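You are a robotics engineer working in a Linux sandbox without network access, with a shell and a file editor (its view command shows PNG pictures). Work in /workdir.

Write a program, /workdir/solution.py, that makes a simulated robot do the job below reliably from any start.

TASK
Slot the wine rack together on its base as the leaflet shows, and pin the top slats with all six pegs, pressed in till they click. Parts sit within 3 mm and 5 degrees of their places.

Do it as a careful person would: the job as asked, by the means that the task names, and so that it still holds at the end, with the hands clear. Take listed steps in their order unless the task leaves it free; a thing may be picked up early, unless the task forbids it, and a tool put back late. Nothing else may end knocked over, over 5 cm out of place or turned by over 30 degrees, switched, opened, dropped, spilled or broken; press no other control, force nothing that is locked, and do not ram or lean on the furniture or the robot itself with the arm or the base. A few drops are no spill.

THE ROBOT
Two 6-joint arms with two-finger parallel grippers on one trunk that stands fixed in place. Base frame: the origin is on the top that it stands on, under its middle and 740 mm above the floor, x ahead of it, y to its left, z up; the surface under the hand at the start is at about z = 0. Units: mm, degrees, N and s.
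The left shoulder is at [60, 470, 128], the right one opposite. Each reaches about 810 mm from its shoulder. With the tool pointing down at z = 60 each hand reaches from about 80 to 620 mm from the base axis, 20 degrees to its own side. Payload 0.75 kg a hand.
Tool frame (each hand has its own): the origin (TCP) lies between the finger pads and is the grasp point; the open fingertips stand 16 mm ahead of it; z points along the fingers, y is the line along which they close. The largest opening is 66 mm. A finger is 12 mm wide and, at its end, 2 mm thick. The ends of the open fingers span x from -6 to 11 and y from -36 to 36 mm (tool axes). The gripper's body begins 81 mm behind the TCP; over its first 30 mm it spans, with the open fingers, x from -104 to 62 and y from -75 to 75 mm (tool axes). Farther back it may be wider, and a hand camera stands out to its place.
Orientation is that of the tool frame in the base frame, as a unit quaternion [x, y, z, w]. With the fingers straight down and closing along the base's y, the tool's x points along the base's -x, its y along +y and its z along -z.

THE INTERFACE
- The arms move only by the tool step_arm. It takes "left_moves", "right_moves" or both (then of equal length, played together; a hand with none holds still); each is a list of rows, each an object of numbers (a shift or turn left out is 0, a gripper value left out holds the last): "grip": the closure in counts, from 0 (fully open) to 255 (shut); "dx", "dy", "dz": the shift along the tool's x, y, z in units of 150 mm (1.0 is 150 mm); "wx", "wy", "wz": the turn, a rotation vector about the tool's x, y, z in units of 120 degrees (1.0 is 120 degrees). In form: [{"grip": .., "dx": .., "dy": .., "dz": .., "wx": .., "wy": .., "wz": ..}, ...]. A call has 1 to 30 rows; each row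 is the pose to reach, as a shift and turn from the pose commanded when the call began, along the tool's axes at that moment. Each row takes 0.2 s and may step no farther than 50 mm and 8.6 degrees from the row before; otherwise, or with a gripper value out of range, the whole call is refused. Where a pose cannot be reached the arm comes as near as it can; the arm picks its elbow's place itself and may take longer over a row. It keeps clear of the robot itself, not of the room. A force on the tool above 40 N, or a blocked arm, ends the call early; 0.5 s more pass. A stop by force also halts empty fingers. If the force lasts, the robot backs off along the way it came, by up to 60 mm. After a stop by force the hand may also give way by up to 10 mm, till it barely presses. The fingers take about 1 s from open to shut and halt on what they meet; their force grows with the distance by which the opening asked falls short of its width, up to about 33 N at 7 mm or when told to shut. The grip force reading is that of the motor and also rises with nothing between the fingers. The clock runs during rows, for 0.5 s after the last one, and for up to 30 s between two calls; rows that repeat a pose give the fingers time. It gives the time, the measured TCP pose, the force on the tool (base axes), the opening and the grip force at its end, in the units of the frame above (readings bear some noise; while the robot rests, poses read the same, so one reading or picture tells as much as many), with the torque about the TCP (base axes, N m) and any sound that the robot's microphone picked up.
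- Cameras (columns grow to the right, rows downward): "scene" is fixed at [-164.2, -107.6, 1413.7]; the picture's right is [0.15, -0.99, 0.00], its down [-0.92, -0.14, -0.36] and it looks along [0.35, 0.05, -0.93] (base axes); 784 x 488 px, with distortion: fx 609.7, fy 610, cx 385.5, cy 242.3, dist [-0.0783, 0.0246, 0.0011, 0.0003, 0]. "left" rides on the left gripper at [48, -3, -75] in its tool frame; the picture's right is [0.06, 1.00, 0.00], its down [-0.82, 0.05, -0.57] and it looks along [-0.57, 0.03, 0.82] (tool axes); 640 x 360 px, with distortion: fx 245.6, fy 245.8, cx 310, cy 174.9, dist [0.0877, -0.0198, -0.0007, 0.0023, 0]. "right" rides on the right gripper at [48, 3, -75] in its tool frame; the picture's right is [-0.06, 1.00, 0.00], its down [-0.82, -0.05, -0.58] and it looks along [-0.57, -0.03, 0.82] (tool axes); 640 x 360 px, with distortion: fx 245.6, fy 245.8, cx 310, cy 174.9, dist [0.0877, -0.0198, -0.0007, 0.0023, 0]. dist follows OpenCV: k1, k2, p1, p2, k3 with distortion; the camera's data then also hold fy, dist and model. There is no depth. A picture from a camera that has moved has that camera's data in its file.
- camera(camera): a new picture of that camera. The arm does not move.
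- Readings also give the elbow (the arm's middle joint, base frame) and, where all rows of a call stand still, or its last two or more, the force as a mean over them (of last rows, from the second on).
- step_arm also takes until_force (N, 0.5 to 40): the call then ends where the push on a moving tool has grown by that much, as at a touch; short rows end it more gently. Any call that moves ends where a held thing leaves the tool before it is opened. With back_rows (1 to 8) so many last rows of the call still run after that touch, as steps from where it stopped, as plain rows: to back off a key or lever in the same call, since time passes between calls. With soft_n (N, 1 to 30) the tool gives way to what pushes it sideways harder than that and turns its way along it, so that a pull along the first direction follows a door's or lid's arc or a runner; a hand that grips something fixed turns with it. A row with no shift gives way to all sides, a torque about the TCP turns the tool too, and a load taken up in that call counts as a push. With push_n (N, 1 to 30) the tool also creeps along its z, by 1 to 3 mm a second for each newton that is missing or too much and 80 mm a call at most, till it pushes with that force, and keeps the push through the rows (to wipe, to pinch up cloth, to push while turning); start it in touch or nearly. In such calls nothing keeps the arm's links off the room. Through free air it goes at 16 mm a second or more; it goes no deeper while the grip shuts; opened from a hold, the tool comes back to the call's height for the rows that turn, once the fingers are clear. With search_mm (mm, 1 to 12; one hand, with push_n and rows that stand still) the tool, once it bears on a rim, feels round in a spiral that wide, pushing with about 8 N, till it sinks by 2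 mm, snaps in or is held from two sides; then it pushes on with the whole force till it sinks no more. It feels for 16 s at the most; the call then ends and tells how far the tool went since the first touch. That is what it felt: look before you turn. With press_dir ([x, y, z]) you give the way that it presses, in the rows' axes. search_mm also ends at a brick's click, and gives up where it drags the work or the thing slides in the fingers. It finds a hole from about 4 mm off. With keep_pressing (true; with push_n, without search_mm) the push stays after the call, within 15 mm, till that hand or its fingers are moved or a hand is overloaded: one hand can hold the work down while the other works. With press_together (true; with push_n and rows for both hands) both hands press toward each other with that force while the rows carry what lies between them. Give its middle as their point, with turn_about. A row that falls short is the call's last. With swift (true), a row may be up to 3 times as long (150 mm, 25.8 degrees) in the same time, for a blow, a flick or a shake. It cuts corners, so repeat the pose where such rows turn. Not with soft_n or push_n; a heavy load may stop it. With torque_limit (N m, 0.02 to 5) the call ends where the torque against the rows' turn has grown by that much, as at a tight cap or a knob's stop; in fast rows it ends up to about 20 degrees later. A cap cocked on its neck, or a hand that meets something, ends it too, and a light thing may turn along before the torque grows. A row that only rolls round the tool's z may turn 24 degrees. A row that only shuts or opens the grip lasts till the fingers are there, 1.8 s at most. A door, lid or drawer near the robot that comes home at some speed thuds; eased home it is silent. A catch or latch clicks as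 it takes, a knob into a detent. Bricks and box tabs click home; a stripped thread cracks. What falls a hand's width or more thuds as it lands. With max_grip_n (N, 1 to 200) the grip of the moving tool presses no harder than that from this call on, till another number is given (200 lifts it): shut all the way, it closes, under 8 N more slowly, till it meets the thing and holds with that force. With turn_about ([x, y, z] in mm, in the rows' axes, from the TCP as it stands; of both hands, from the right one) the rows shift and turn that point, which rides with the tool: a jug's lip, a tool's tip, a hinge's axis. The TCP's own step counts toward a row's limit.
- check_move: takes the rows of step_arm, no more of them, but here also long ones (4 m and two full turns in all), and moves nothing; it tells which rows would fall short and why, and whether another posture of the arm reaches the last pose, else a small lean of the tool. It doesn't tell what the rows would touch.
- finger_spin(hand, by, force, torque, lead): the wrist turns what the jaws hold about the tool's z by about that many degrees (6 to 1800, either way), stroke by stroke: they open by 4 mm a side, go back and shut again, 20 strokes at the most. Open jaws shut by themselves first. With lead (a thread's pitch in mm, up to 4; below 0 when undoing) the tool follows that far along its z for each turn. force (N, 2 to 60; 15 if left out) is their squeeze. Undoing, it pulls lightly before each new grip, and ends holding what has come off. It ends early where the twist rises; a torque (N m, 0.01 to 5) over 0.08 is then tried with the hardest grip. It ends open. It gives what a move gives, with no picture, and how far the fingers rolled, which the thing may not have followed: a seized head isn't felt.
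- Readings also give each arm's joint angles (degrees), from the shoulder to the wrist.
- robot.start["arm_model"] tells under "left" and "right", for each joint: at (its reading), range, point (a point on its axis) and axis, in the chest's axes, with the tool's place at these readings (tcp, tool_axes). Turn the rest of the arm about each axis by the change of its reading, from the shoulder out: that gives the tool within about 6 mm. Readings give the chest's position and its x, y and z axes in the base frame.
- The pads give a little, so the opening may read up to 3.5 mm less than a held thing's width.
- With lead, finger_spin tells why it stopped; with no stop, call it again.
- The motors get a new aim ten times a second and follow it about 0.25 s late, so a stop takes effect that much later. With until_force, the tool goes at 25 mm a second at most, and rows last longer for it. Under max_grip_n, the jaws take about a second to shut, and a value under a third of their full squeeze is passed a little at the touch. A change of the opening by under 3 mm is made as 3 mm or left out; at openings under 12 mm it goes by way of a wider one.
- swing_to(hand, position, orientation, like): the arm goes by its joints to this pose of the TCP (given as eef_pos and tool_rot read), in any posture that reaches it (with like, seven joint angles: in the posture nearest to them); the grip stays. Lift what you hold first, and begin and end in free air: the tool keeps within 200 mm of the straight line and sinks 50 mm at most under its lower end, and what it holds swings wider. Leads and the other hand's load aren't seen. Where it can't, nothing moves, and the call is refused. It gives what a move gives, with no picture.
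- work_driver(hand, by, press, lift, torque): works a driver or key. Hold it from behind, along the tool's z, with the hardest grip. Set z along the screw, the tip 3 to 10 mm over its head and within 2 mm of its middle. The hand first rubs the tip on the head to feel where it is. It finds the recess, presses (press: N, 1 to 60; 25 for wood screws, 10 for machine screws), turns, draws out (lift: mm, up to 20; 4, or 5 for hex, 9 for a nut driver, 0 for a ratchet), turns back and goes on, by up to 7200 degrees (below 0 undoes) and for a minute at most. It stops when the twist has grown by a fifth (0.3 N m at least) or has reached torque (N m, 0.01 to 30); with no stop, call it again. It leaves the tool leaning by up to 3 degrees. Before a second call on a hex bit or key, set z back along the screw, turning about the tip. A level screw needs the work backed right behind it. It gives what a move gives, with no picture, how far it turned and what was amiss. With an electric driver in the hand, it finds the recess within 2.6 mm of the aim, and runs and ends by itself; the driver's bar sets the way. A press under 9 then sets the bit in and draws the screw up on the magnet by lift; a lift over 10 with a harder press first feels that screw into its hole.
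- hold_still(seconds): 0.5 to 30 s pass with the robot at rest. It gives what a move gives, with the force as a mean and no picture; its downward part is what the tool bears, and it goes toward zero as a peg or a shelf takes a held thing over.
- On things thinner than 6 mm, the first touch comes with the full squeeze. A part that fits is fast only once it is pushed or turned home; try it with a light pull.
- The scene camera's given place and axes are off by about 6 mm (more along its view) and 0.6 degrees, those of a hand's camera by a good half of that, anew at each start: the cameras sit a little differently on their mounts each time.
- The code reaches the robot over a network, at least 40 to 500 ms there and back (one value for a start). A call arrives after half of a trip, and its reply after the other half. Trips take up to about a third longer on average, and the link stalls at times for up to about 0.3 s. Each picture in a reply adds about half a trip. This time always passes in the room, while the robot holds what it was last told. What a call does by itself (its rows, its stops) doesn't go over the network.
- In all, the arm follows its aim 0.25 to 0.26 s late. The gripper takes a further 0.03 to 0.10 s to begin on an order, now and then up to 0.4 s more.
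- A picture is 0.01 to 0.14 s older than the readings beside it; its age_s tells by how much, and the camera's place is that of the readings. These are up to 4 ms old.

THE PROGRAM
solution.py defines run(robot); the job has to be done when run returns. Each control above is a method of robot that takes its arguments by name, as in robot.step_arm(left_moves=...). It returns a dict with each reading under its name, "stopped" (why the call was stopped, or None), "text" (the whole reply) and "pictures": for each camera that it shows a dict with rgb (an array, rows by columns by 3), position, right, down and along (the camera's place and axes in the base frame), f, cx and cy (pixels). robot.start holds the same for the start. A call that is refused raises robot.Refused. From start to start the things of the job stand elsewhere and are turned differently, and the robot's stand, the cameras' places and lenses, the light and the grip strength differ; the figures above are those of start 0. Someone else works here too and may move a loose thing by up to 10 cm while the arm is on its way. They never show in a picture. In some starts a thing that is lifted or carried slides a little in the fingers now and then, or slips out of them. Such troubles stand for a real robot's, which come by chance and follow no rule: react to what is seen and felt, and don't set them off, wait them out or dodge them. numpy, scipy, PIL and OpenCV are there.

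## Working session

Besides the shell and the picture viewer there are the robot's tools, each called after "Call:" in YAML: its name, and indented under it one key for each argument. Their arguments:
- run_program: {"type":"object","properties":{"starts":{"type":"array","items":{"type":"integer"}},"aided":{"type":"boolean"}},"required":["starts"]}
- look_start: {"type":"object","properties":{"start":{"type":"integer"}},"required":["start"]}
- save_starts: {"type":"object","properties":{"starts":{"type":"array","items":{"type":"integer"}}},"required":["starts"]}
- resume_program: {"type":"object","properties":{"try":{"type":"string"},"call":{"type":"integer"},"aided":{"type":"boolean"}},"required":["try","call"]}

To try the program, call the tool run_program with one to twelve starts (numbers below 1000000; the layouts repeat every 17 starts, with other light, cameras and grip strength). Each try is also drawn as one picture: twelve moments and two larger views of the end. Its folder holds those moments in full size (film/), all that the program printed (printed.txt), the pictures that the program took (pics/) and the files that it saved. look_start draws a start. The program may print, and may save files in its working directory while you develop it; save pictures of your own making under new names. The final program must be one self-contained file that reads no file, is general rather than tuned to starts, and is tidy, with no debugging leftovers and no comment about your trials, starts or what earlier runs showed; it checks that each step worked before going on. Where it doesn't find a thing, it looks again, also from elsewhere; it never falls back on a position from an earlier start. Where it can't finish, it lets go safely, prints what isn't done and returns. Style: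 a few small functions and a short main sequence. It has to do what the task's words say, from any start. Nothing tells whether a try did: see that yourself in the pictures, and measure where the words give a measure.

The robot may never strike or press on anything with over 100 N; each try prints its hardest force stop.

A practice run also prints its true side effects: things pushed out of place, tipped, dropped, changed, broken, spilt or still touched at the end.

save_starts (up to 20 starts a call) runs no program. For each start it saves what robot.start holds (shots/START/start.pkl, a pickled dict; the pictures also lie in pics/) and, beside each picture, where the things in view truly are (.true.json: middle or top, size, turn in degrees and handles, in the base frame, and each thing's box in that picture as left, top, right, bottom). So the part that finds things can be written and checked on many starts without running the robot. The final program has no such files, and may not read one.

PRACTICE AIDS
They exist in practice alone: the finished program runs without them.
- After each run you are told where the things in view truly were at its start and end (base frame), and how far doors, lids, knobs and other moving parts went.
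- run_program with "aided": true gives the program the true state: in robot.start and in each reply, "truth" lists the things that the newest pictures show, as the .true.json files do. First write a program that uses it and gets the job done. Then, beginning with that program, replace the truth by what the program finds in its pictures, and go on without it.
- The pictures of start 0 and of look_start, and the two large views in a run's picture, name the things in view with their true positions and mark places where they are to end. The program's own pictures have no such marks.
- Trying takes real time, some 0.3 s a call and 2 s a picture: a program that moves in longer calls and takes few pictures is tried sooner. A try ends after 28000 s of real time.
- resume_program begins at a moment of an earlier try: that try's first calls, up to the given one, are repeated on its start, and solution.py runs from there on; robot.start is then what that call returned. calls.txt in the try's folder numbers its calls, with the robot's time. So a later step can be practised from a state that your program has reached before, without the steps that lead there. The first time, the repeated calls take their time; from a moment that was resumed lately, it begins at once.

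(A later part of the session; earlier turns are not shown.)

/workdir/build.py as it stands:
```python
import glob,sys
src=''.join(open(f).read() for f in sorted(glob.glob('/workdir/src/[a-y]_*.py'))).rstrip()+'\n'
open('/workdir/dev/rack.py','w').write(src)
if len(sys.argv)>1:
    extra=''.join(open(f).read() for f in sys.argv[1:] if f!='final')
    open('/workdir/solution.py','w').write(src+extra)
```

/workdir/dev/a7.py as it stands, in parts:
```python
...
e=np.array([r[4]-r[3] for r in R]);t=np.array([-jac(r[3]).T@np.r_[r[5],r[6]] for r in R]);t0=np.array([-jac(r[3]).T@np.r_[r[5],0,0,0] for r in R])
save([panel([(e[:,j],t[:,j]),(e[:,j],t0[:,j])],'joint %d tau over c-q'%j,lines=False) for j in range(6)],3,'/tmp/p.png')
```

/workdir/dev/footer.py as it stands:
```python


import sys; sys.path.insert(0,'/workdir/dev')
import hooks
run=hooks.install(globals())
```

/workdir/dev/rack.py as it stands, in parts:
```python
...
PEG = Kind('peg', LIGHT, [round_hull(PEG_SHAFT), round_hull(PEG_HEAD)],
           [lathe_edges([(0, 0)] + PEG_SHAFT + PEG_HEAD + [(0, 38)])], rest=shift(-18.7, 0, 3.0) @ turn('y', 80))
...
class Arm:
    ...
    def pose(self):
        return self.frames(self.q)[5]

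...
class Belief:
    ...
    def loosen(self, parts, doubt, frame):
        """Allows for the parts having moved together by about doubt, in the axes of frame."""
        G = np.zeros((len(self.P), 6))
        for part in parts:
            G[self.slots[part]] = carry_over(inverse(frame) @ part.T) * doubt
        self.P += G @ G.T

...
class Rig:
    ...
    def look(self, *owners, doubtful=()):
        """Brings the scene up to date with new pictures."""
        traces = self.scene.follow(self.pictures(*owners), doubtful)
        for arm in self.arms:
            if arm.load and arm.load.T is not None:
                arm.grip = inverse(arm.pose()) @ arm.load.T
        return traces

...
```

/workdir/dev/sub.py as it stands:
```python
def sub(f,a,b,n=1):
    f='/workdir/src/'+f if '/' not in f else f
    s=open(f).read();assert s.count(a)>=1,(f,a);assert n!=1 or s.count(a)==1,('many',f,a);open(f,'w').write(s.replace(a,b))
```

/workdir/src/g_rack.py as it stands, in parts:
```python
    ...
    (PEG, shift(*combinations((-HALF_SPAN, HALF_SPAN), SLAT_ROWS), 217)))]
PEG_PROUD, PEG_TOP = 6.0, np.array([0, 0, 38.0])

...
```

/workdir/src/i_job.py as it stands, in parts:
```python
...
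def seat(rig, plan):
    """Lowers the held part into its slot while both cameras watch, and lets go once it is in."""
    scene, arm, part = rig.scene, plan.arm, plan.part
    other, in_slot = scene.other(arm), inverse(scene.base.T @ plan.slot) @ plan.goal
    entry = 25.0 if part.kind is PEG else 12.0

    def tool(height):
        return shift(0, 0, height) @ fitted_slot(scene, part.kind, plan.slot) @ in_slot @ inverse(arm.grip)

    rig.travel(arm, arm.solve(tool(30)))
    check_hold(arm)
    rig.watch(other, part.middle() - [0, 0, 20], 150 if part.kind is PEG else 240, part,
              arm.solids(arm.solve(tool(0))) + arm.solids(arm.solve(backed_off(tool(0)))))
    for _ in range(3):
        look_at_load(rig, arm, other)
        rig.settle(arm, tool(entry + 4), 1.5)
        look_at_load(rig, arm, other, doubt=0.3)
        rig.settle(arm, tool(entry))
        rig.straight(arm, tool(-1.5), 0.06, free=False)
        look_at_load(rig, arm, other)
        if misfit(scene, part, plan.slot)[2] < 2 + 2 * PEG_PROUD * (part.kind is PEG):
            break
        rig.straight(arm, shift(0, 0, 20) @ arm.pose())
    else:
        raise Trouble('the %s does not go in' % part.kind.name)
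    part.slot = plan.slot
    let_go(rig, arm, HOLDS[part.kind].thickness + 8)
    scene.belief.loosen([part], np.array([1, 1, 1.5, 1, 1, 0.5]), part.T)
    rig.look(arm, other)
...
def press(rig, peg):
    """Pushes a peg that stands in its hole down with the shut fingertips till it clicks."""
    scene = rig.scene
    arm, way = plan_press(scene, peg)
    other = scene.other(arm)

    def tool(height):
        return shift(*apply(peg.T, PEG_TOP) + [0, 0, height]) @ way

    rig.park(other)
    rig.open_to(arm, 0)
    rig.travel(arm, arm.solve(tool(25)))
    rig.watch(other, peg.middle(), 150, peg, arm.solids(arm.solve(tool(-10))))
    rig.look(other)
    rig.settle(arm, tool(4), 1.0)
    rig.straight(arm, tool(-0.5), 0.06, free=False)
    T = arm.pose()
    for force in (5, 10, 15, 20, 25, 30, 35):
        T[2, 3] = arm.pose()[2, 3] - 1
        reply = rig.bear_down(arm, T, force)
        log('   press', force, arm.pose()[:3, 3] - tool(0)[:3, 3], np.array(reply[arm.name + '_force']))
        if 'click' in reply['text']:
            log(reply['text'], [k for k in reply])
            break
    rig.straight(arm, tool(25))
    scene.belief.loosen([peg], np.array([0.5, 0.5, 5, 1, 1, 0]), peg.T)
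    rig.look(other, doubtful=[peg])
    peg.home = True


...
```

```bash
cd /workdir; cat > dev/ovc.py <<'E'
import sys,cv2,numpy as np
# ovc.py run cols x0,y0,w,h names...
run,cols=sys.argv[1],int(sys.argv[2]);x,y,w,h=map(int,sys.argv[3].split(','));ims=[]
for n in sys.argv[4:]:
    im=cv2.imread(run+'/'+n)
    k=im.shape[1]//640;im=cv2.resize(im[y*k:(y+h)*k,x*k:(x+w)*k],(1400//cols,int(1400//cols*h/w)),interpolation=cv2.INTER_CUBIC)
    cv2.putText(im,n,(5,15),0,.5,(0,255,255));ims.append(im)
while len(ims)%cols: ims.append(ims[0]*0)
cv2.imwrite('/tmp/p.png',np.vstack([np.hstack(ims[i:i+cols]) for i in range(0,len(ims),cols)]))
E
ls runs/014_start1/pics | grep png | head -40 | tr '\n' ' '; python3 dev/ovc.py runs/014_start1 3 200,20,220,150 ov/0426_right.jpg ov/0434_right.jpg ov/0437_right.jpg ov/0444_right.jpg ov/0454_right.jpg ov/0464_right.jpg ov/0426_left.jpg ov/0434_left.jpg ov/0454_left.jpg
```

```text
455_right.png 456_left.png 457_right.png 462_left.png 463_scene.png 470_left.png 471_right.png 473_left.png 474_right.png 481_left.png 482_right.png 484_left.png 485_right.png 487_left.png 488_right.png 492_left.png 493_right.png 495_left.png 496_right.png 498_left.png 499_right.png 502_left.png 503_right.png 506_left.png 507_right.png 513_right.png 528_left.png 529_scene.png 538_left.png 539_right.png 541_left.png 542_right.png 546_left.png 547_right.png 549_left.png 550_right.png 552_left.png 553_right.png 557_left.png 558_right.png 
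```

View /tmp/p.png

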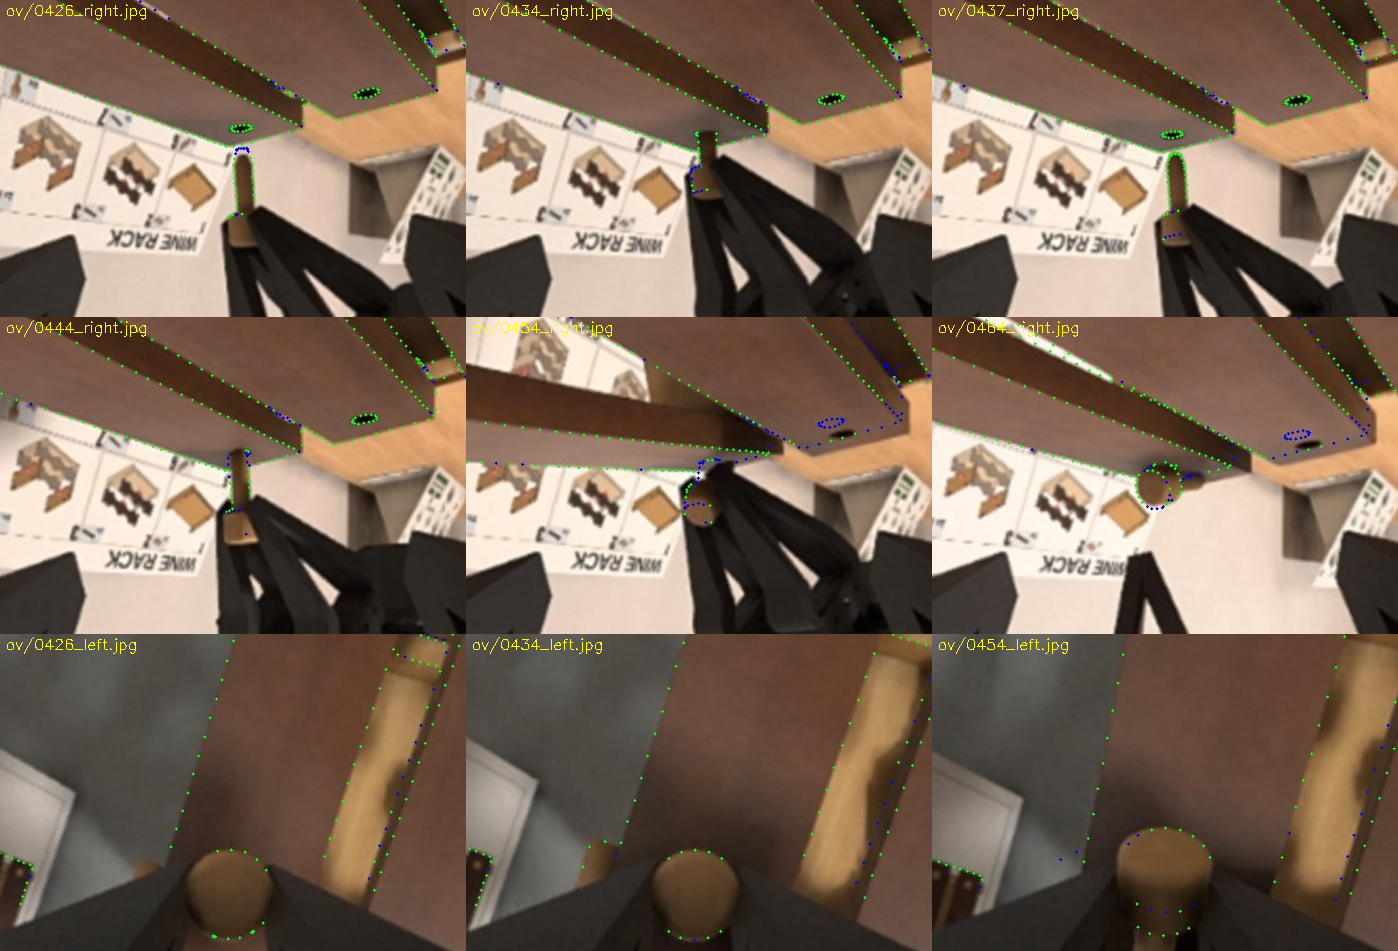

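```bash
cd /workdir/dev; cat > e1.py <<'E'
from sub import sub
sub('g_rack.py','PEG_PROUD, PEG_TOP = 6.0,','PEG_PROUD, PEG_TOP = 14.0,')
sub('i_job.py','''< 2 + 2 * PEG_PROUD * (part.kind is PEG):''','''< (PEG_PROUD + 6 if part.kind is PEG else 2):''')
sub('i_job.py','''entry = 25.0 if part.kind is PEG else 12.0''','''entry = 17.0 if part.kind is PEG else 12.0''')
sub('i_job.py','''        T[2, 3] = arm.pose()[2, 3] - 1
''','''        T[2, 3] = arm.pose()[2, 3] - 1
        rig.look(other)
''')
sub('i_job.py','(5, 10, 15, 20, 25, 30, 35)','(0, 5, 10, 15, 20, 24, 28)')
sub('i_job.py','''        rig.look(other)
        reply''','''        scene.belief.loosen([peg], np.array([0.5, 0.5, 3, 1, 1, 0]), peg.T)
        rig.look(other, doubtful=[peg])
        reply''')
E
python3 e1.py; cd ..; python3 build.py; python3 build.py dev/footer.py; python3 -c "import solution"
```

```text
(no output)
```

Call:
resume_program:
  try: "runs/013_start1"
  call: 407
  aided: true

```text
start 1: the program ran to its end; ended at 1030 s after 110 calls; force stops 0; side effects: none; picture: runs/015_start1/film.png
truly, at the start (base frame, mm): wine rack base middle [370.0, 142.0, 18.0], turned -88.0 degrees; scalloped rail middle [236.0, 435.0, 28.0], turned -90.0 degrees; scalloped rail middle [275.0, 420.0, 28.0], turned -90.0 degrees; notched side board middle [149.0, -32.0, 38.0], turned -84.0 degrees; notched side board middle [237.0, -75.0, 38.0], turned -79.0 degrees; scalloped rail middle [432.0, 405.0, 28.0], turned 101.0 degrees; scalloped rail middle [346.0, 416.0, 28.0], turned -76.0 degrees; drilled side board middle [331.0, -76.0, 38.0], turned -98.0 degrees; drilled side board middle [398.0, -96.0, 38.0], turned -104.0 degrees; top slat middle [177.0, 273.0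, 6.0], turned -84.0 degrees; top slat middle [512.0, 491.0, 6.0], turned 87.0 degrees; top slat middle [336.0, -287.0, 6.0], turned 167.0 degrees; oak peg middle [245.0, 222.0, 6.0], turned -153.0 degrees; oak peg middle [628.0, 50.0, 6.0], turned -124.0 degrees; oak peg middle [507.0, 27.0, 6.0], turned 80.0 degrees; oak peg middle [610.0, 6.0, 6.0], turned -56.0 degrees
truly, at the end (base frame, mm): wine rack base middle [370.0, 142.0, 18.0], turned -88.0 degrees; scalloped rail middle [427.0, 144.0, 148.0], turned -89.0 degrees; scalloped rail middle [311.0, 142.0, 148.0], turned -89.0 degrees; notched side board middle [367.0, 248.0, 98.0], turned 1.0 degrees; notched side board middle [372.0, 38.0, 98.0], turned 1.0 degrees; scalloped rail middle [312.0, 141.0, 48.0], turned 91.0 degrees; scalloped rail middle [428.0, 144.0, 48.0], turned -89.0 degrees; drilled side board middle [366.0, 248.0, 198.0], turned 1.0 degrees; drilled side board middle [371.0, 38.0, 198.0], turned -179.0 degrees; top slat middle [424.0, 144.0, 239.0], turned 91.0 degrees; top slat middle [313.0, 143.0, 239.0], turned -89.0 degrees; top slat middle [369.0, 144.0, 239.0], turned -89.0 degrees; oak peg middle [315.0, 37.0, 238.0], turned 59.0 degrees; oak peg middle [113.0, 246.0, 6.0], turned 31.0 degrees; oak peg middle [371.0, 38.0, 238.0], turned 76.0 degrees; oak peg middle [119.0, 140.0, 6.0], turned 127.0 degrees
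calls 517 clock 1029.3 cpu 18
home n2 d3 d4 n5 r6 r7 r8 r9 s10 s11 s12 p15 p16
```

```bash
cd /workdir; grep -v "travel\|grip" runs/015_start1/log.txt | cut -c1-220
```

```text
[409 0s] CARRY left p15 [511.6 287.2   6.3] -> [372.5  41.7 249.9] slot cost 2.6 lean 30/50 at [-6.5 -0.  42.7] cpu 12
[416 844s]   look l:0.79 s:0.81 | 
[417 848s]   straight l d [  1.9 -17.9 -45.6] err [-0.1 -0.2  0.5] [ 0.3  0.  -0. ] F [ 0.8 -0.4  1.9] CONTACT
[419 851s]   straight l d [ 0.  0. 30.] err [-0.4  0.3 -1.2] [-0.1 -0.2  0. ] F [-0.7 -0.6 -2.7] 
[423 869s]   watch r [368.8 -20.  279.2] 
[425 869s]   look l:0.80 r:0.77 | p15 [ 0.4 -0.6  0.2] 0.70/95 ; inhand [-1.5  0.4  0.7 -0.3  1.1 -0.1] ; feet [-1.9  0.6 41.7]
[426 871s]   straight l d [ 0.5  2.4 -6.9] err [ 0.4 -0.4  0.1] [-0.1  0.2  0. ] F [ 4.  -5.2  1.7] 
[428 871s]   look l:0.76 r:0.78 | p15 [ 0.1 -0.1 -0.3] 0.58/93 ; inhand [-1.6  0.4  1.1 -0.4  1.7 -0.1] ; feet [-0.5 -0.5 34.8]
[429 874s]   straight l d [-0.5  0.8 -3.9] err [0.7 0.8 0.6] [-0.2  0.1  0. ] F [ 5.  -4.6  2.2] 
[430 876s]   straight l d [-0.7 -0.8 -0.6] err [-1.  -0.8 -1.1] [ 0.  -0.1 -0.2] F [-1.1  2.4 -1.1] 
[431 877s]   straight l d [1.  0.8 1.1] err [ 0.2  0.1 -0.6] [-0.1 -0.1  0. ] F [-3.1  2.8 -2.1] 
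[432 880s]   straight l d [ -0.2  -0.1 -17.9] err [ 0.  -0.6  1.3] [-0.  -0.6  0.1] F [ 1.6 -0.1  6.1] CONTACT
[434 880s]   look l:0.81 r:0.76 | p15 [ 0.   1.2 -2.8] 0.66/56 ; inhand [ 2.4  1.2  1.   1.1 -1.4 -1.1] ; feet [ 1.  -0.4 11.1]
[436 884s]   straight l d [-0.8 29.9 35.5] err [-0.5  0.4 -0. ] [-0.1  0.1  0.1] F [ 0.9 -0.1 -2.2] 
[438 884s]   look l:0.77 r:0.77 | p15 [-0.4  1.1  1.5] 0.47/74 ; feet [ 2.7 -0.1  8.8]
[444 908s]   watch r [371.  -53.  266.4] 
[445 908s]   look r:0.77 | p15 [ 0.1 -0.   0. ] 0.45/32 ; feet [ 2.6 -0.1  8.8]
[446 910s]   straight l d [  0.6   1.  -20. ] err [0.2 0.  0.9] [-0.2  0.1 -0.2] F [ 4.5 -6.9  3.8] 
[447 912s]   straight l d [-0.2 -0.  -5.4] err [0.1 0.2 5.1] [-0.8  0.2  0.2] F [ 4.3 -7.1  6. ] CONTACT
[448 912s]   look r:0.77 | p15 [ 0.3 -1.2  2.1] 0.71/29 ; feet [ 1.5 -0.1 10.8]
[449 914s]    press 0 [0.3 1.2 2.6] [ 3.3 -5.9  3. ]
[450 914s]   look r:0.79 | feet [ 1.8 -0.  10.7]
[451 916s]    press 5 [0.1 1.3 2. ] [-2.2  2.   3.9]
[452 916s]   look r:0.78 | feet [ 2.   0.2 10.1]
[453 918s]    press 10 [0.7 1.  0.4] [-3.4  4.6  7.3]
[454 918s]   look r:0.76 | p15 [ 0.4  1.6 -2.5] 0.66/26 ; feet [ 3.8 -0.   7.6]
[455 920s]    press 15 [-0.2  0.5  2.5] [ 4.2 -5.2 14.9]
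[456 920s]   look r:0.78 | p15 [-1.  -2.4  1. ] 0.75/27 ; feet [1.2 0.7 8.6]
[457 922s] TEXT ['heard: snap']
[457 922s]    press 20 [ 1.2  1.9 -5.5] [ 0.6 -0.7 14.1]
[458 922s]   look r:0.78 | p15 [-0.2  1.1 -8.5] 0.68/19 ; feet [2.4 0.5 0.1]
[459 924s]    press 24 [-0.1  1.2  2.1] [ 8.3 -9.7 22.1]
[460 924s]   look r:0.76 | p15 [-0.5  1.6  0.3] 0.81/16 ; feet [3.1 0.6 0.4]
[461 926s]    press 28 [0.6 0.8 1.2] [-2.9  4.8 21.8]
[462 929s]   straight l d [-0.6 -0.8 23.8] err [-0.7 -0.4 -1. ] [-0.2  0.1  0.2] F [-4.7  6.8 -5.7] 
[463 929s]   look r:0.78 | feet [2.7 0.3 0.7]
[463 929s] CARRY left p16 [227.  102.4   6.3] -> [315.7  40.4 249.9] slot cost 2.6 lean 30/50 at [-6.5 -0.  42.7] cpu 15
[469 944s]   look l:0.68 s:0.82 | 
[470 946s]   straight l d [-0.8  1.8 -1. ] err [ 0.  -1.2 -0.8] [ 0.  -0.2  0.1] F [-0.1 -4.9 -1. ] 
[471 948s]   straight l d [ 18.9   3.  -43.6] err [-0.4 -0.4 -0.8] [ 0.1  0.2 -0.1] F [-0.1 -1.7  1.5] CONTACT
[473 952s]   straight l d [ 0.  0. 30.] err [ 0.5  0.5 -1.6] [ 0.1  0.2 -0.1] F [ 0.9  0.4 -4.7] 
[476 966s]   watch r [311.2 -21.6 277.6] 
[478 966s]   look l:0.75 r:0.80 | p15 [ 0.1 -1.4  0.3] 0.69/75 ; p16 [ 0.7  0.3 -0.1] 0.55/98 ; inhand [ 2.   0.6 -0.9 -1.4 -2.7 -2.8] ; feet [ 0.5  0.8 41.9]
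[479 969s]   straight l d [ 0.5 -1.  -6.8] err [-0.3  0.1  0.7] [-0.  -0.1  0. ] F [-3.4  3.6 -2.5] 
[481 969s]   look l:0.77 r:0.80 | p16 [-0.   0.2  0.1] 0.67/93 ; inhand [ 2.   0.5 -1.  -1.5 -2.6 -2.6] ; feet [ 0.2  0.4 35.8]
[482 972s]   straight l d [ 0.4 -0.2 -4.8] err [ 0.3 -1.3  1. ] [ 0.  -0.2  0.3] F [ 0.4 -1.5  2.5] 
[483 973s]   straight l d [-0.3  1.3 -1. ] err [ 0.5 -0.2  0.6] [-0.  0.  0.] F [ 5.  -4.8  1.7] 
[484 976s]   straight l d [ -0.5   0.2 -19.1] err [-0.5  0.1  1.4] [-0.  -0.3  0.2] F [ 3.9 -5.   2.9] CONTACT
[486 976s]   look l:0.61 r:0.77 | p16 [ 0.3  1.4 -1. ] 0.76/55 ; inhand [ 2.2 -0.2 -0.5 -5.6  1.5 -6. ] ; feet [ 0.6  0.2 12.9]
[488 980s]   straight l d [ 7.2 27.1 37.6] err [-0.4  1.8 -0.6] [-0.1  0.2  0.1] F [-0.4  0.  -3.1] 
[490 980s]   look l:0.76 r:0.80 | feet [ 0.7  0.4 13.5]
[497 1007s]   watch r [273.5  -2.4 255.7] 
[498 1007s]   look r:0.78 | p15 [-0.  0. -0.] 0.35/28 ; feet [ 0.2  0.4 13.6]
[499 1009s]   straight l d [  1.   -0.2 -15.1] err [-0.  -1.1  2.5] [0.1 0.1 0.1] F [ 3.5 -6.5  3.7] 
[500 1011s]   straight l d [ 0.   1.1 -2.5] err [ 0.7 -0.1 -0.5] [ 0.2 -0.  -0.1] F [ 3.6 -7.7  2.6] 
[501 1012s]   straight l d [-0.7  0.1 -4. ] err [-0.2 -0.1  2.1] [ 0.4 -0.  -0.2] F [ 2.2 -5.2  1.4] CONTACT
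[502 1012s]   look r:0.79 | p15 [ 0.  -0.1 -0. ] 0.30/28 ; p16 [ 0.7  0.1 -1.6] 0.76/38 ; feet [ 0.7 -0.5 12.1]
[503 1015s]    press 0 [-2.2 -1.3  3.1] [ 3.2 -6.7  3.5]
[504 1015s]   look r:0.78 | p15 [ 0. -0. -0.] 0.28/28 ; p16 [-1.  -1.   0.1] 0.80/39 ; feet [ 0.   0.2 12.2]
[505 1017s]    press 5 [-1.2  0.3  0.5] [-3.7  4.9  0. ]
[506 1017s]   look r:0.79 | p15 [-0.1 -0.1 -0. ] 0.24/28 ; p16 [ 0.7  0.9 -2. ] 0.73/36 ; feet [ 0.8 -0.4 10.2]
[507 1019s]    press 10 [-1.8  0.4  1.2] [ 2.8 -6.  10. ]
[508 1019s]   look r:0.79 | p15 [-0.1 -0.1 -0. ] 0.30/28 ; p16 [-0.2  0.7 -1.8] 0.87/32 ; feet [ 1.8 -0.6  8.4]
[509 1021s]    press 15 [-2.2 -1.5  1. ] [ 3.3 -3.2 17.7]
[510 1021s]   look r:0.77 | p15 [-0.2  0.  -0. ] 0.33/28 ; p16 [-1.  -0.7 -1. ] 0.79/33 ; feet [0.8 0.1 7.4]
[511 1023s] TEXT ['heard: snap']
[511 1023s]    press 20 [-0.7 -1.2 -6. ] [ 0.6 -1.1 18.1]
[512 1023s]   look r:0.77 | p15 [-0.1 -0.  -0. ] 0.29/28 ; p16 [ 0.2  0.6 -7.5] 0.92/19 ; feet [ 0.7 -0.3 -0.1]
[513 1025s]    press 24 [-3.1  1.   1.5] [ 4.9 -9.5 22.5]
[514 1025s]   look r:0.68 | n2 [-0.9  0.4 -0. ] 0.80/94 ; d4 [-0.9  0.4 -0. ] 0.59/94 ; p15 [-0.9  0.4 -0. ] 0.49/28 ; p16 [-1.2  1.5 -0.5] 0.83/19 ; feet [ 1.6  0.1 -0.5]
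[515 1028s]    press 28 [-1.8 -0.1  1.7] [-0.6  1.5 24.3]
[516 1029s]   straight l d [ 1.8  0.1 23.3] err [ 0.2  0.3 -1.3] [ 0.1  0.  -0.3] F [-2.8  5.6 -4.9] 
[517 1029s]   chase p15
[517 1029s]   look r:0.76 | p15 [ 7.3  3.6 -4.5] 0.21/28 ; p16 [ 2.3 -0.4  1.1] 0.77/34 ; feet [ 1.  -1.1  0.6]
```

```bash
cd /workdir; ls; ls dev src runs; wc -l src/*; cat dev/cfg.json
```

```text
build.py
dev
pics
runs
shots
solution.py
src
start0
v
dev:
__pycache__
a1.py
a2.py
a3.py
a4.py
a5.py
a6.py
a7.py
all.sh
armdata.pkl
ba.pkl
ba.py
cams.pkl
cfg.json
colours.npy
crop.py
d1.py
d2.py
d3.py
d4.py
d5.py
d6.py
data.py
e1.py
exp_survey.py
footer.py
found0.pkl
found1.pkl
found10.pkl
found11.pkl
found12.pkl
found13.pkl
found14.pkl
found15.pkl
found16.pkl
found2.pkl
found3.pkl
found4.pkl
found5.pkl
found6.pkl
found7.pkl
found8.pkl
found9.pkl
geo.py
hooks.py
kin.py
mont.py
ovc.py
p1.py
p2.py
p3.py
p4.py
plot.py
rack.py
s1.py
sheet.py
snap.py
sub.py
t1.py
t2.py
t3.py
t4.py
t5.py
t6.py
t7.py
t8.py
t9.py
truth.py
viz.py

runs:
002_start1
003_start0
004_start0
004_start1
004_start11
004_start15
004_start6
004_start9
005_start0
005_start9
006_start0
006_start10
006_start2
006_start3
006_start4
006_start5
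006_start7
006_start8
007_start18
007_start21
007_start23
007_start24
007_start26
007_start27
007_start28
007_start29
007_start30
007_start31
007_start32
007_start33
008_start1
008_start2
009_start2
010_start2
011_start2
012_start2
013_start1
013_start2
013_start3
013_start4
014_start1
015_start1

src:
a_math.py
b_shapes.py
c_arm.py
d_vision.py
e_find.py
f_plan.py
g_rack.py
h_robot.py
i_job.py
   85 src/a_math.py
  137 src/b_shapes.py
  161 src/c_arm.py
  259 src/d_vision.py
  288 src/e_find.py
  190 src/f_plan.py
  143 src/g_rack.py
  159 src/h_robot.py
  230 src/i_job.py
 1652 total
{"resume":"/workdir/runs/013_start1/snap/0407.pkl","carries":2}
```

```bash
cd /workdir; cat src/a_math.py src/b_shapes.py src/c_arm.py
```

```text
"""Builds the wine rack: rails, notched boards, rails, drilled boards, slats, pegs.

All lengths are in mm and all angles in degrees. Poses are 4 x 4 matrices in the base frame.
"""
import copy

import cv2
import numpy as np
from scipy.sparse.csgraph import dijkstra
from scipy.spatial import ConvexHull
from scipy.spatial.transform import Rotation

cv2.setNumThreads(1)


class Trouble(Exception):
    """A step did not work out."""


class NoWay(Trouble):
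    """An arm cannot get to where it is wanted."""


# ---------------------------------------------------------------- poses

def shift(x=0.0, y=0.0, z=0.0):
    T = np.zeros(np.broadcast(x, y, z).shape + (4, 4)) + np.eye(4)
    T[..., 0, 3], T[..., 1, 3], T[..., 2, 3] = x, y, z
    return T


def turn(axis, degrees):
    a = np.radians(degrees)
    i, j = {'x': (1, 2), 'y': (2, 0), 'z': (0, 1)}[axis]
    T = np.zeros(np.shape(a) + (4, 4)) + np.eye(4)
    T[..., i, i] = T[..., j, j] = np.cos(a)
    T[..., j, i], T[..., i, j] = np.sin(a), -np.sin(a)
    return T


def inverse(T):
    out = np.zeros_like(T) + np.eye(4)
    out[..., :3, :3] = np.swapaxes(T[..., :3, :3], -1, -2)
    out[..., :3, 3:] = -out[..., :3, :3] @ T[..., :3, 3:]
    return out


def apply(T, points):
    return points @ T[:3, :3].T + T[:3, 3]


def twist(v):
    """The pose for a shift and a rotation vector."""
    T = shift(v[..., 0], v[..., 1], v[..., 2])
    T[..., :3, :3] = Rotation.from_rotvec(v[..., 3:], degrees=True).as_matrix()
    return T


def untwist(T):
    return np.concatenate([T[..., :3, 3], Rotation.from_matrix(T[..., :3, :3]).as_rotvec(degrees=True)], -1)


def carry_over(T):
    """Maps a small twist in the parent's axes to the same motion in the axes of T."""
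    R = T[:3, :3].T
    return np.block([[R, np.radians(R @ np.cross(np.eye(3), T[:3, 3]).T)], [np.zeros((3, 3)), R]])


def norm(v):
    return np.sqrt((v * v).sum(-1))


def unit(v):
    return v / (norm(v)[..., None] + 1e-12)


def pointing(x, y, z, heading=0.0, lean=0.0, spin=0.0):
    """A tool pose with the fingers down, leaning towards a heading."""
    return shift(x, y, z) @ turn('z', heading) @ turn('y', 180 - np.asarray(lean)) @ turn('z', spin)


def combinations(*ranges):
    return [a.ravel() for a in np.meshgrid(*ranges, indexing='ij')]


# ---------------------------------------------------------------- shapes
# An edge sample is a row of: point, tangent, the normals of its two faces, length.

class Hull:
    """A convex solid."""

    def __init__(self, corners):
        corners = np.array(corners, float)
        self.planes = np.unique(ConvexHull(corners).equations.round(4), axis=0)
        self.corners, self.low, self.high, self.T = corners, corners.min(0), corners.max(0), np.eye(4)

    def distance(self, points):
        return (points @ self.planes[:, :3].T + self.planes[:, 3]).max(-1)


class Prism:
    """An anticlockwise outline in x and z, swept along y."""

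    def __init__(self, outline, thickness, T=np.eye(4)):
        flat = np.array(outline, float)
        self.corners, self.half, self.T = np.insert(flat, 1, 0, axis=1), thickness / 2, T
        self.low, self.high = self.corners.min(0) - [0, self.half, 0], self.corners.max(0) + [0, self.half, 0]
        mask = np.zeros(np.ceil(np.ptp(flat, axis=0)[::-1] * 2).astype(int) + 9, np.uint8)
        cv2.fillPoly(mask, [np.round(((flat - flat.min(0)) * 2 + 4) * 16).astype(np.int32)], 1, shift=4)
        outside, inside = (cv2.distanceTransform(m, cv2.DIST_L2, 5) for m in (1 - mask, mask))
        self.field = (outside - inside + mask) / 2

    def distance(self, points):
        nearest = np.clip(points, self.low, self.high)
        cell = ((nearest - self.low) * 2 + 4.5).astype(int)
        flat = self.field[cell[..., 2], cell[..., 0]] + norm((points - nearest)[..., ::2])
        return np.maximum(flat, np.abs(points[..., 1]) - self.half)

    def edges(self, step):
        sides = np.roll(self.corners, -1, 0) - self.corners
        across = np.array([0, 1.0, 0])
        normals, rows = np.cross(across, unit(sides)), []
        for k, (corner, side) in enumerate(zip(self.corners, sides)):
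            for face in (across, -across):
                rows += line_samples(corner + self.half * face, side, normals[k], face, step)
            rows += line_samples(corner - self.half * across, 2 * self.half * across, normals[k], normals[k - 1], step)
        rows = np.array(rows)
        rows[:, :12] = (rows[:, :12].reshape(-1, 3) @ self.T[:3, :3].T).reshape(-1, 12)
        rows[:, :3] += self.T[:3, 3]
        return rows


def line_samples(start, run, normal, other_normal, step):
    count = max(1, round(norm(run) / step))
    return [np.r_[start + run * (k + 0.5) / count, unit(run), normal, other_normal, norm(run) / count]
            for k in range(count)]


def lathe_edges(profile, x=0.0, y=0.0, sides=20):
    """Edges of a profile of (radius, z) turned about a vertical axis."""
    points = np.insert(np.array(profile, float), 1, 0, axis=1)
    runs = np.diff(points, axis=0)
    normals, rows = np.cross([0, 1.0, 0], unit(runs)), []
    for k in range(sides):
        R, before, after = (turn('z', 360 * (k + d) / sides)[:3, :3] for d in (0, -0.5, 0.5))
        for i in range(1, len(runs)):
            rows.append(np.r_[R @ points[i], R[:, 1], R @ normals[i - 1], R @ normals[i],
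                              2 * np.pi * points[i, 0] / sides])
            if runs[i, 2] > 0:
                rows += line_samples(R @ points[i], R @ runs[i], before @ normals[i], after @ normals[i], 2.5)
    return np.array(rows) + np.r_[x, y, np.zeros(11)]


def hole_edges(x, y, z, radius):
    return lathe_edges([(radius + 1, z), (radius, z), (radius, z - 1)], x, y, 14)


def round_hull(profile):
    return Hull([(r * np.cos(a), r * np.sin(a), z) for r, z in profile for a in np.arange(12) * np.pi / 6])


def box_hull(low, high):
    return Hull(np.stack(combinations(*zip(low, high)), 1))


def notch(x, width=16.0, depth=8.0):
    """A chamfered cut, as (x, depth) from right to left."""
    half = [(width / 2 + 2, 0), (width / 2, 2), (width / 2, depth)]
    return [(x + a, d) for a, d in half] + [(x - a, d) for a, d in half[::-1]]


def scallop(x, radius=38.4, depth=18.1):
    angles = np.linspace(1, -1, 9) * np.arccos(1 - depth / radius)
    return list(zip(x + radius * np.sin(angles), depth - radius + radius * np.cos(angles)))


def plank(length, height, thickness, top=(), bottom=(), T=np.eye(4)):
    half = length / 2
    outline = [(-half, 0)] + [(-x, d) for x, d in bottom] + [(half, 0), (half, height)]
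    return Prism(outline + [(x, height - d) for x, d in top] + [(-half, height)], thickness, T)


LIGHT, DARK, BARE = range(3)
HALF_SPAN, RAIL_GAP, SLAT_PITCH = 105.0, 58.0, 56.0


class Kind:
    """What the parts of one sort share: shape, colour, and how they rest on the table."""

    def __init__(self, name, colour, wood, extra_edges=(), rest=np.eye(4), backing=()):
        self.name, self.colour, self.wood, self.solids, self.rest = name, colour, wood, [*wood, *backing], rest
        self.edges = np.vstack([s.edges(5.0) for s in wood if isinstance(s, Prism)] + list(extra_edges))
        self.points = np.vstack([self.edges[::2, :3]] + [solid.corners for solid in backing])
        self.low, self.high = self.edges[:, :3].min(0), self.edges[:, :3].max(0)
        self.middle = (self.low + self.high) / 2
        self.inner_points = np.vstack([self.points, (self.points + self.middle) / 2])


def distance_to(solids, points):
    return np.min([solid.distance(apply(inverse(solid.T), points)) for solid in solids], 0)


BOARD_CUTS = notch(RAIL_GAP) + notch(-RAIL_GAP)
RAIL_CUTS = notch(HALF_SPAN) + scallop(44) + scallop(-44) + notch(-HALF_SPAN)
GROOVES = [p for k in (1, 0, -1) for p in notch(k * SLAT_PITCH, 40.6, 3)]
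PEG_SHAFT, PEG_HEAD = [(2.5, 0), (4, 5), (4, 28)], [(8, 28), (8, 38)]

BASE = Kind('base', LIGHT, [plank(195, 15.5, 160)] + [
    plank(170, 36, 15, BOARD_CUTS, T=shift(x) @ turn('z', 90)) for x in (-HALF_SPAN, HALF_SPAN)])
RAIL = Kind('rail', DARK, [plank(250, 56, 15, RAIL_CUTS, RAIL_CUTS)])
NOTCHED = Kind('notched board', LIGHT, [plank(170, 76, 15, BOARD_CUTS, BOARD_CUTS)])
DRILLED = Kind('drilled board', LIGHT, [plank(170, 76, 15, GROOVES, BOARD_CUTS)],
               [hole_edges(k * SLAT_PITCH, 0, 73, 4.0) for k in (-1, 0, 1)])
SLAT = Kind('slat', DARK, [plank(250, 12, 40)], [hole_edges(x, 0, 12, 4.3) for x in (-HALF_SPAN, HALF_SPAN)])
PEG = Kind('peg', LIGHT, [round_hull(PEG_SHAFT), round_hull(PEG_HEAD)],
           [lathe_edges([(0, 0)] + PEG_SHAFT + PEG_HEAD + [(0, 38)])], rest=shift(-18.7, 0, 3.0) @ turn('y', 80))
HOLDER = Kind('peg holder', LIGHT, [plank(124, 22, 68)])
# The leaflet is known by its dark drawing of the rack from above.
LEAFLET = Kind('leaflet', DARK, [plank(101, 64, 6, T=turn('x', -30) @ shift(0, 2.5, 16))],
               backing=[Hull([(x, y, z) for x in (-312, 109) for y, z in ((0, 0), (153, 266), (195, 0))])])


# ---------------------------------------------------------------- arms

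UPPER_ARM, ELBOW_OFFSET, FOREARM, HAND = 300.0, 60.0, 300.0, 199.7
JOINT_AXES = (2, 1, 1, 2, 1, 2)
LOWEST = np.array([-150, -75, 15, -170, 12, -170.0])
HIGHEST = np.array([150, 69, 170, 170, 123, 170.0])
OPEN = 66.0
# A joint comes to rest SAG beyond its command, and friction holds it back by STICK. Both have a fixed part
# and a part for each 100 mm of the lever by which the hand's weight acts on the joint.
SAG = np.array([[0, -0.15, 0.33, 0, 0, 0], [0, 0.32, 0, 0.42, 0.25, 0]])
STICK = np.array([[0.16, 0.25, 0.37, 0.13, 0.22, 0.15], [0, 0.17, 0, 0, 0, 0]])
STIFFNESS = np.array([5.0, 4.6, 4.3, 1.9, 2.6, 0.25])  # N m for a degree
NEGLIGIBLE = np.array([0.045, 0.045, 0.06, 0.15, 0.1, 0.25])

TIP_X, TIP_WIDTH = 3.2, 12.4
FINGER_CORNERS = [(TIP_X * (z > 0) + side * x, y, z) for side in (-1, 1) for x, y, z in (
    (TIP_WIDTH / 2, 0, 16), (TIP_WIDTH / 2, 2, 16), (16.5, 26, -34), (24, 28, -48), (31, 0, -57), (24, 28, -60),
    (20, 35, -81), (18, 0, -81))]
FINGERS = [Hull(np.array(FINGER_CORNERS) * [1, side, 1]) for side in (1, -1)]
LINK_BOXES = [
    (0, (-55, -60, -70), (55, 60, 30)),
    (1, (-20, -25, 0), (20, 25, 300)),
    (2, (-80, -55, -25), (25, 55, 60)),
    (2, (-20, -28, 60), (20, 28, 170)),
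    (3, (-28, -35, -130), (28, 35, 22)),
    (4, (-28, -34, -12), (45, 34, 70)),
    (5, (-35, -25, -132), (25, 25, -105)),
    (5, (-22, -76, -108), (22, 76, -78)),
    (5, (22, -10, -88), (61, 10, -66)),
    (5, (-105, -24, -140), (-35, 24, -88))]
LINKS = [(frame, box_hull(low, high)) for frame, low, high in LINK_BOXES]


def chain(q):
    """The six link frames, seen from the shoulder; the last is the tool."""
    F = [turn('z', q[..., 0])]
    F.append(F[-1] @ turn('y', q[..., 1]))
    F.append(F[-1] @ shift(ELBOW_OFFSET, 0, UPPER_ARM) @ turn('y', q[..., 2]))
    F.append(F[-1] @ shift(0, 0, FOREARM) @ turn('z', q[..., 3]))
    F.append(F[-1] @ turn('y', q[..., 4]))
    F.append(F[-1] @ turn('z', q[..., 5]) @ shift(0, 0, HAND))
    return F


def unchain(T):
    """Joint angles for tool poses seen from the shoulder; NaN where they are too far."""
    wrist = T[..., :3, 3] - HAND * T[..., :3, 2]
    upper, kink = np.hypot(UPPER_ARM, ELBOW_OFFSET), np.arctan2(ELBOW_OFFSET, UPPER_ARM)
    cosine = (norm(wrist) ** 2 - upper ** 2 - FOREARM ** 2) / (2 * upper * FOREARM)
    bend = np.arccos(np.where(np.abs(cosine) <= 1, cosine, np.nan))
    raised = (np.arctan2(norm(wrist[..., :2]), wrist[..., 2]) - kink
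              - np.arctan2(FOREARM * np.sin(bend), upper + FOREARM * np.cos(bend)))
    waist, shoulder, elbow = np.degrees([np.arctan2(wrist[..., 1], wrist[..., 0]), raised, bend + kink])
    M = inverse(turn('z', waist) @ turn('y', shoulder + elbow)) @ T
    hand = np.degrees([np.arctan2(M[..., 1, 2], M[..., 0, 2]), np.arccos(np.clip(M[..., 2, 2], -1, 1)),
                       np.arctan2(M[..., 2, 1], -M[..., 2, 0])])
    return np.stack([waist, shoulder, elbow, *hand], -1)


def joint_torques(q, along, force):
    """What a force on the hand, this far from the wrist, does to each joint (N m)."""
    F = chain(q)
    point = (F[5] @ shift(0, 0, along - HAND))[..., :3, 3]
    return np.stack([np.cross(f[..., :3, axis], point - f[..., :3, 3]) @ force / 1000
                     for f, axis in zip(F, JOINT_AXES)], -1)


def lag(q, ways):
    """How far the joints are commanded beyond q to get there, each moving one way or the other or not at all."""
    levers = joint_torques(q, 100, [0, 0, -10])
    return ways * (STICK[0] + STICK[1] * levers) - SAG[0] - SAG[1] * levers


def picture_pose(picture):
    T = shift(*picture['position'])
    T[:3, :3] = Rotation.from_matrix(np.array([picture[k] for k in ('right', 'down', 'along')]).T).as_matrix()
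    return T


class Arm:
    """One arm with its camera, and what has been learnt about its true geometry."""
    DOUBT = np.r_[[3.0] * 6, 5, 5, 5, 0.4, 0.4, 0.01, 3, 3, 5, 0.5, 0.5, 0.5]

    def __init__(self, name, side, start):
        self.name, self.side = name, side
        self.shoulder = self.root = shift(60, 470 * side, 128)
        self.offset = np.zeros(6)
        self.read(start)
        self.given_mount = self.mount = inverse(self.as_read(self.q)) @ picture_pose(start['pictures'][name])
        self.command, self.bias, self.ways = self.q, np.zeros(6), np.zeros(6)
        self.load = self.grip = None

    def read(self, reply):
        T = shift(*reply[self.name + '_eef_pos'])
        T[:3, :3] = Rotation.from_quat(reply[self.name + '_tool_rot']).as_matrix()
        self.q = unchain(inverse(self.shoulder) @ T)
        self.width = reply[self.name + '_width']

    def as_read(self, q):
        return self.shoulder @ chain(q)[5]

    def frames(self, q):
        return [self.root @ F for F in chain(q + self.offset)]

    def pose(self):
        return self.frames(self.q)[5]

    def solve(self, T):
        """The joint readings that truly put the tool at T; NaN where it cannot get."""
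        q = unchain(inverse(self.root) @ T) - self.offset
        return np.where(np.all((q > LOWEST) & (q < HIGHEST), -1)[..., None], q, np.nan)

    def commands_for(self, postures):
        """The joint commands that make the arm pass through these postures in spite of sag and friction."""
        drift, ways = 0, []
        for step in np.diff(np.vstack([self.q, postures]), axis=0):
            drift = np.clip(drift + step / NEGLIGIBLE, -1, 1)
            ways.append(np.round(0.55 * drift))
        self.ways = ways[-1]
        return postures + lag(postures, np.array(ways)) - self.bias

    def parked(self):
        return unchain(inverse(self.shoulder) @ pointing(270, 440 * self.side, 310, -60 * self.side, 5))

    def solids(self, q):
        F = self.frames(q)
        fingers = [(hull, F[5] @ shift(0, side * self.width / 2)) for hull, side in zip(FINGERS, (1, -1))]
        return fingers + [(hull, F[k]) for k, hull in LINKS]

    def posture_at(self, picture):
        return unchain(inverse(self.shoulder) @ picture_pose(picture) @ inverse(self.given_mount))

    def camera(self, q):
        """The camera's pose, and how it changes with the unknowns."""
        F = self.frames(q)
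        T = F[5] @ self.mount
        joints = [carry_over(inverse(f) @ T)[:, 3 + axis] for f, axis in zip(F, JOINT_AXES)]
        return T, np.c_[np.array(joints).T, carry_over(inverse(self.root) @ T), np.eye(6)]

    def nudge(self, step):
        self.offset = self.offset + step[:6]
        self.root, self.mount = self.root @ twist(step[6:12]), self.mount @ twist(step[12:])


class SceneCamera:
    DOUBT = np.array([6, 6, 12, 0.6, 0.6, 0.6])
    name = 'scene'

    def __init__(self, start):
        self.T = picture_pose(start['pictures']['scene'])

    def posture_at(self, picture):
        return None

    def camera(self, q):
        return self.T, np.eye(6)

    def nudge(self, step):
        self.T = self.T @ twist(step)
```

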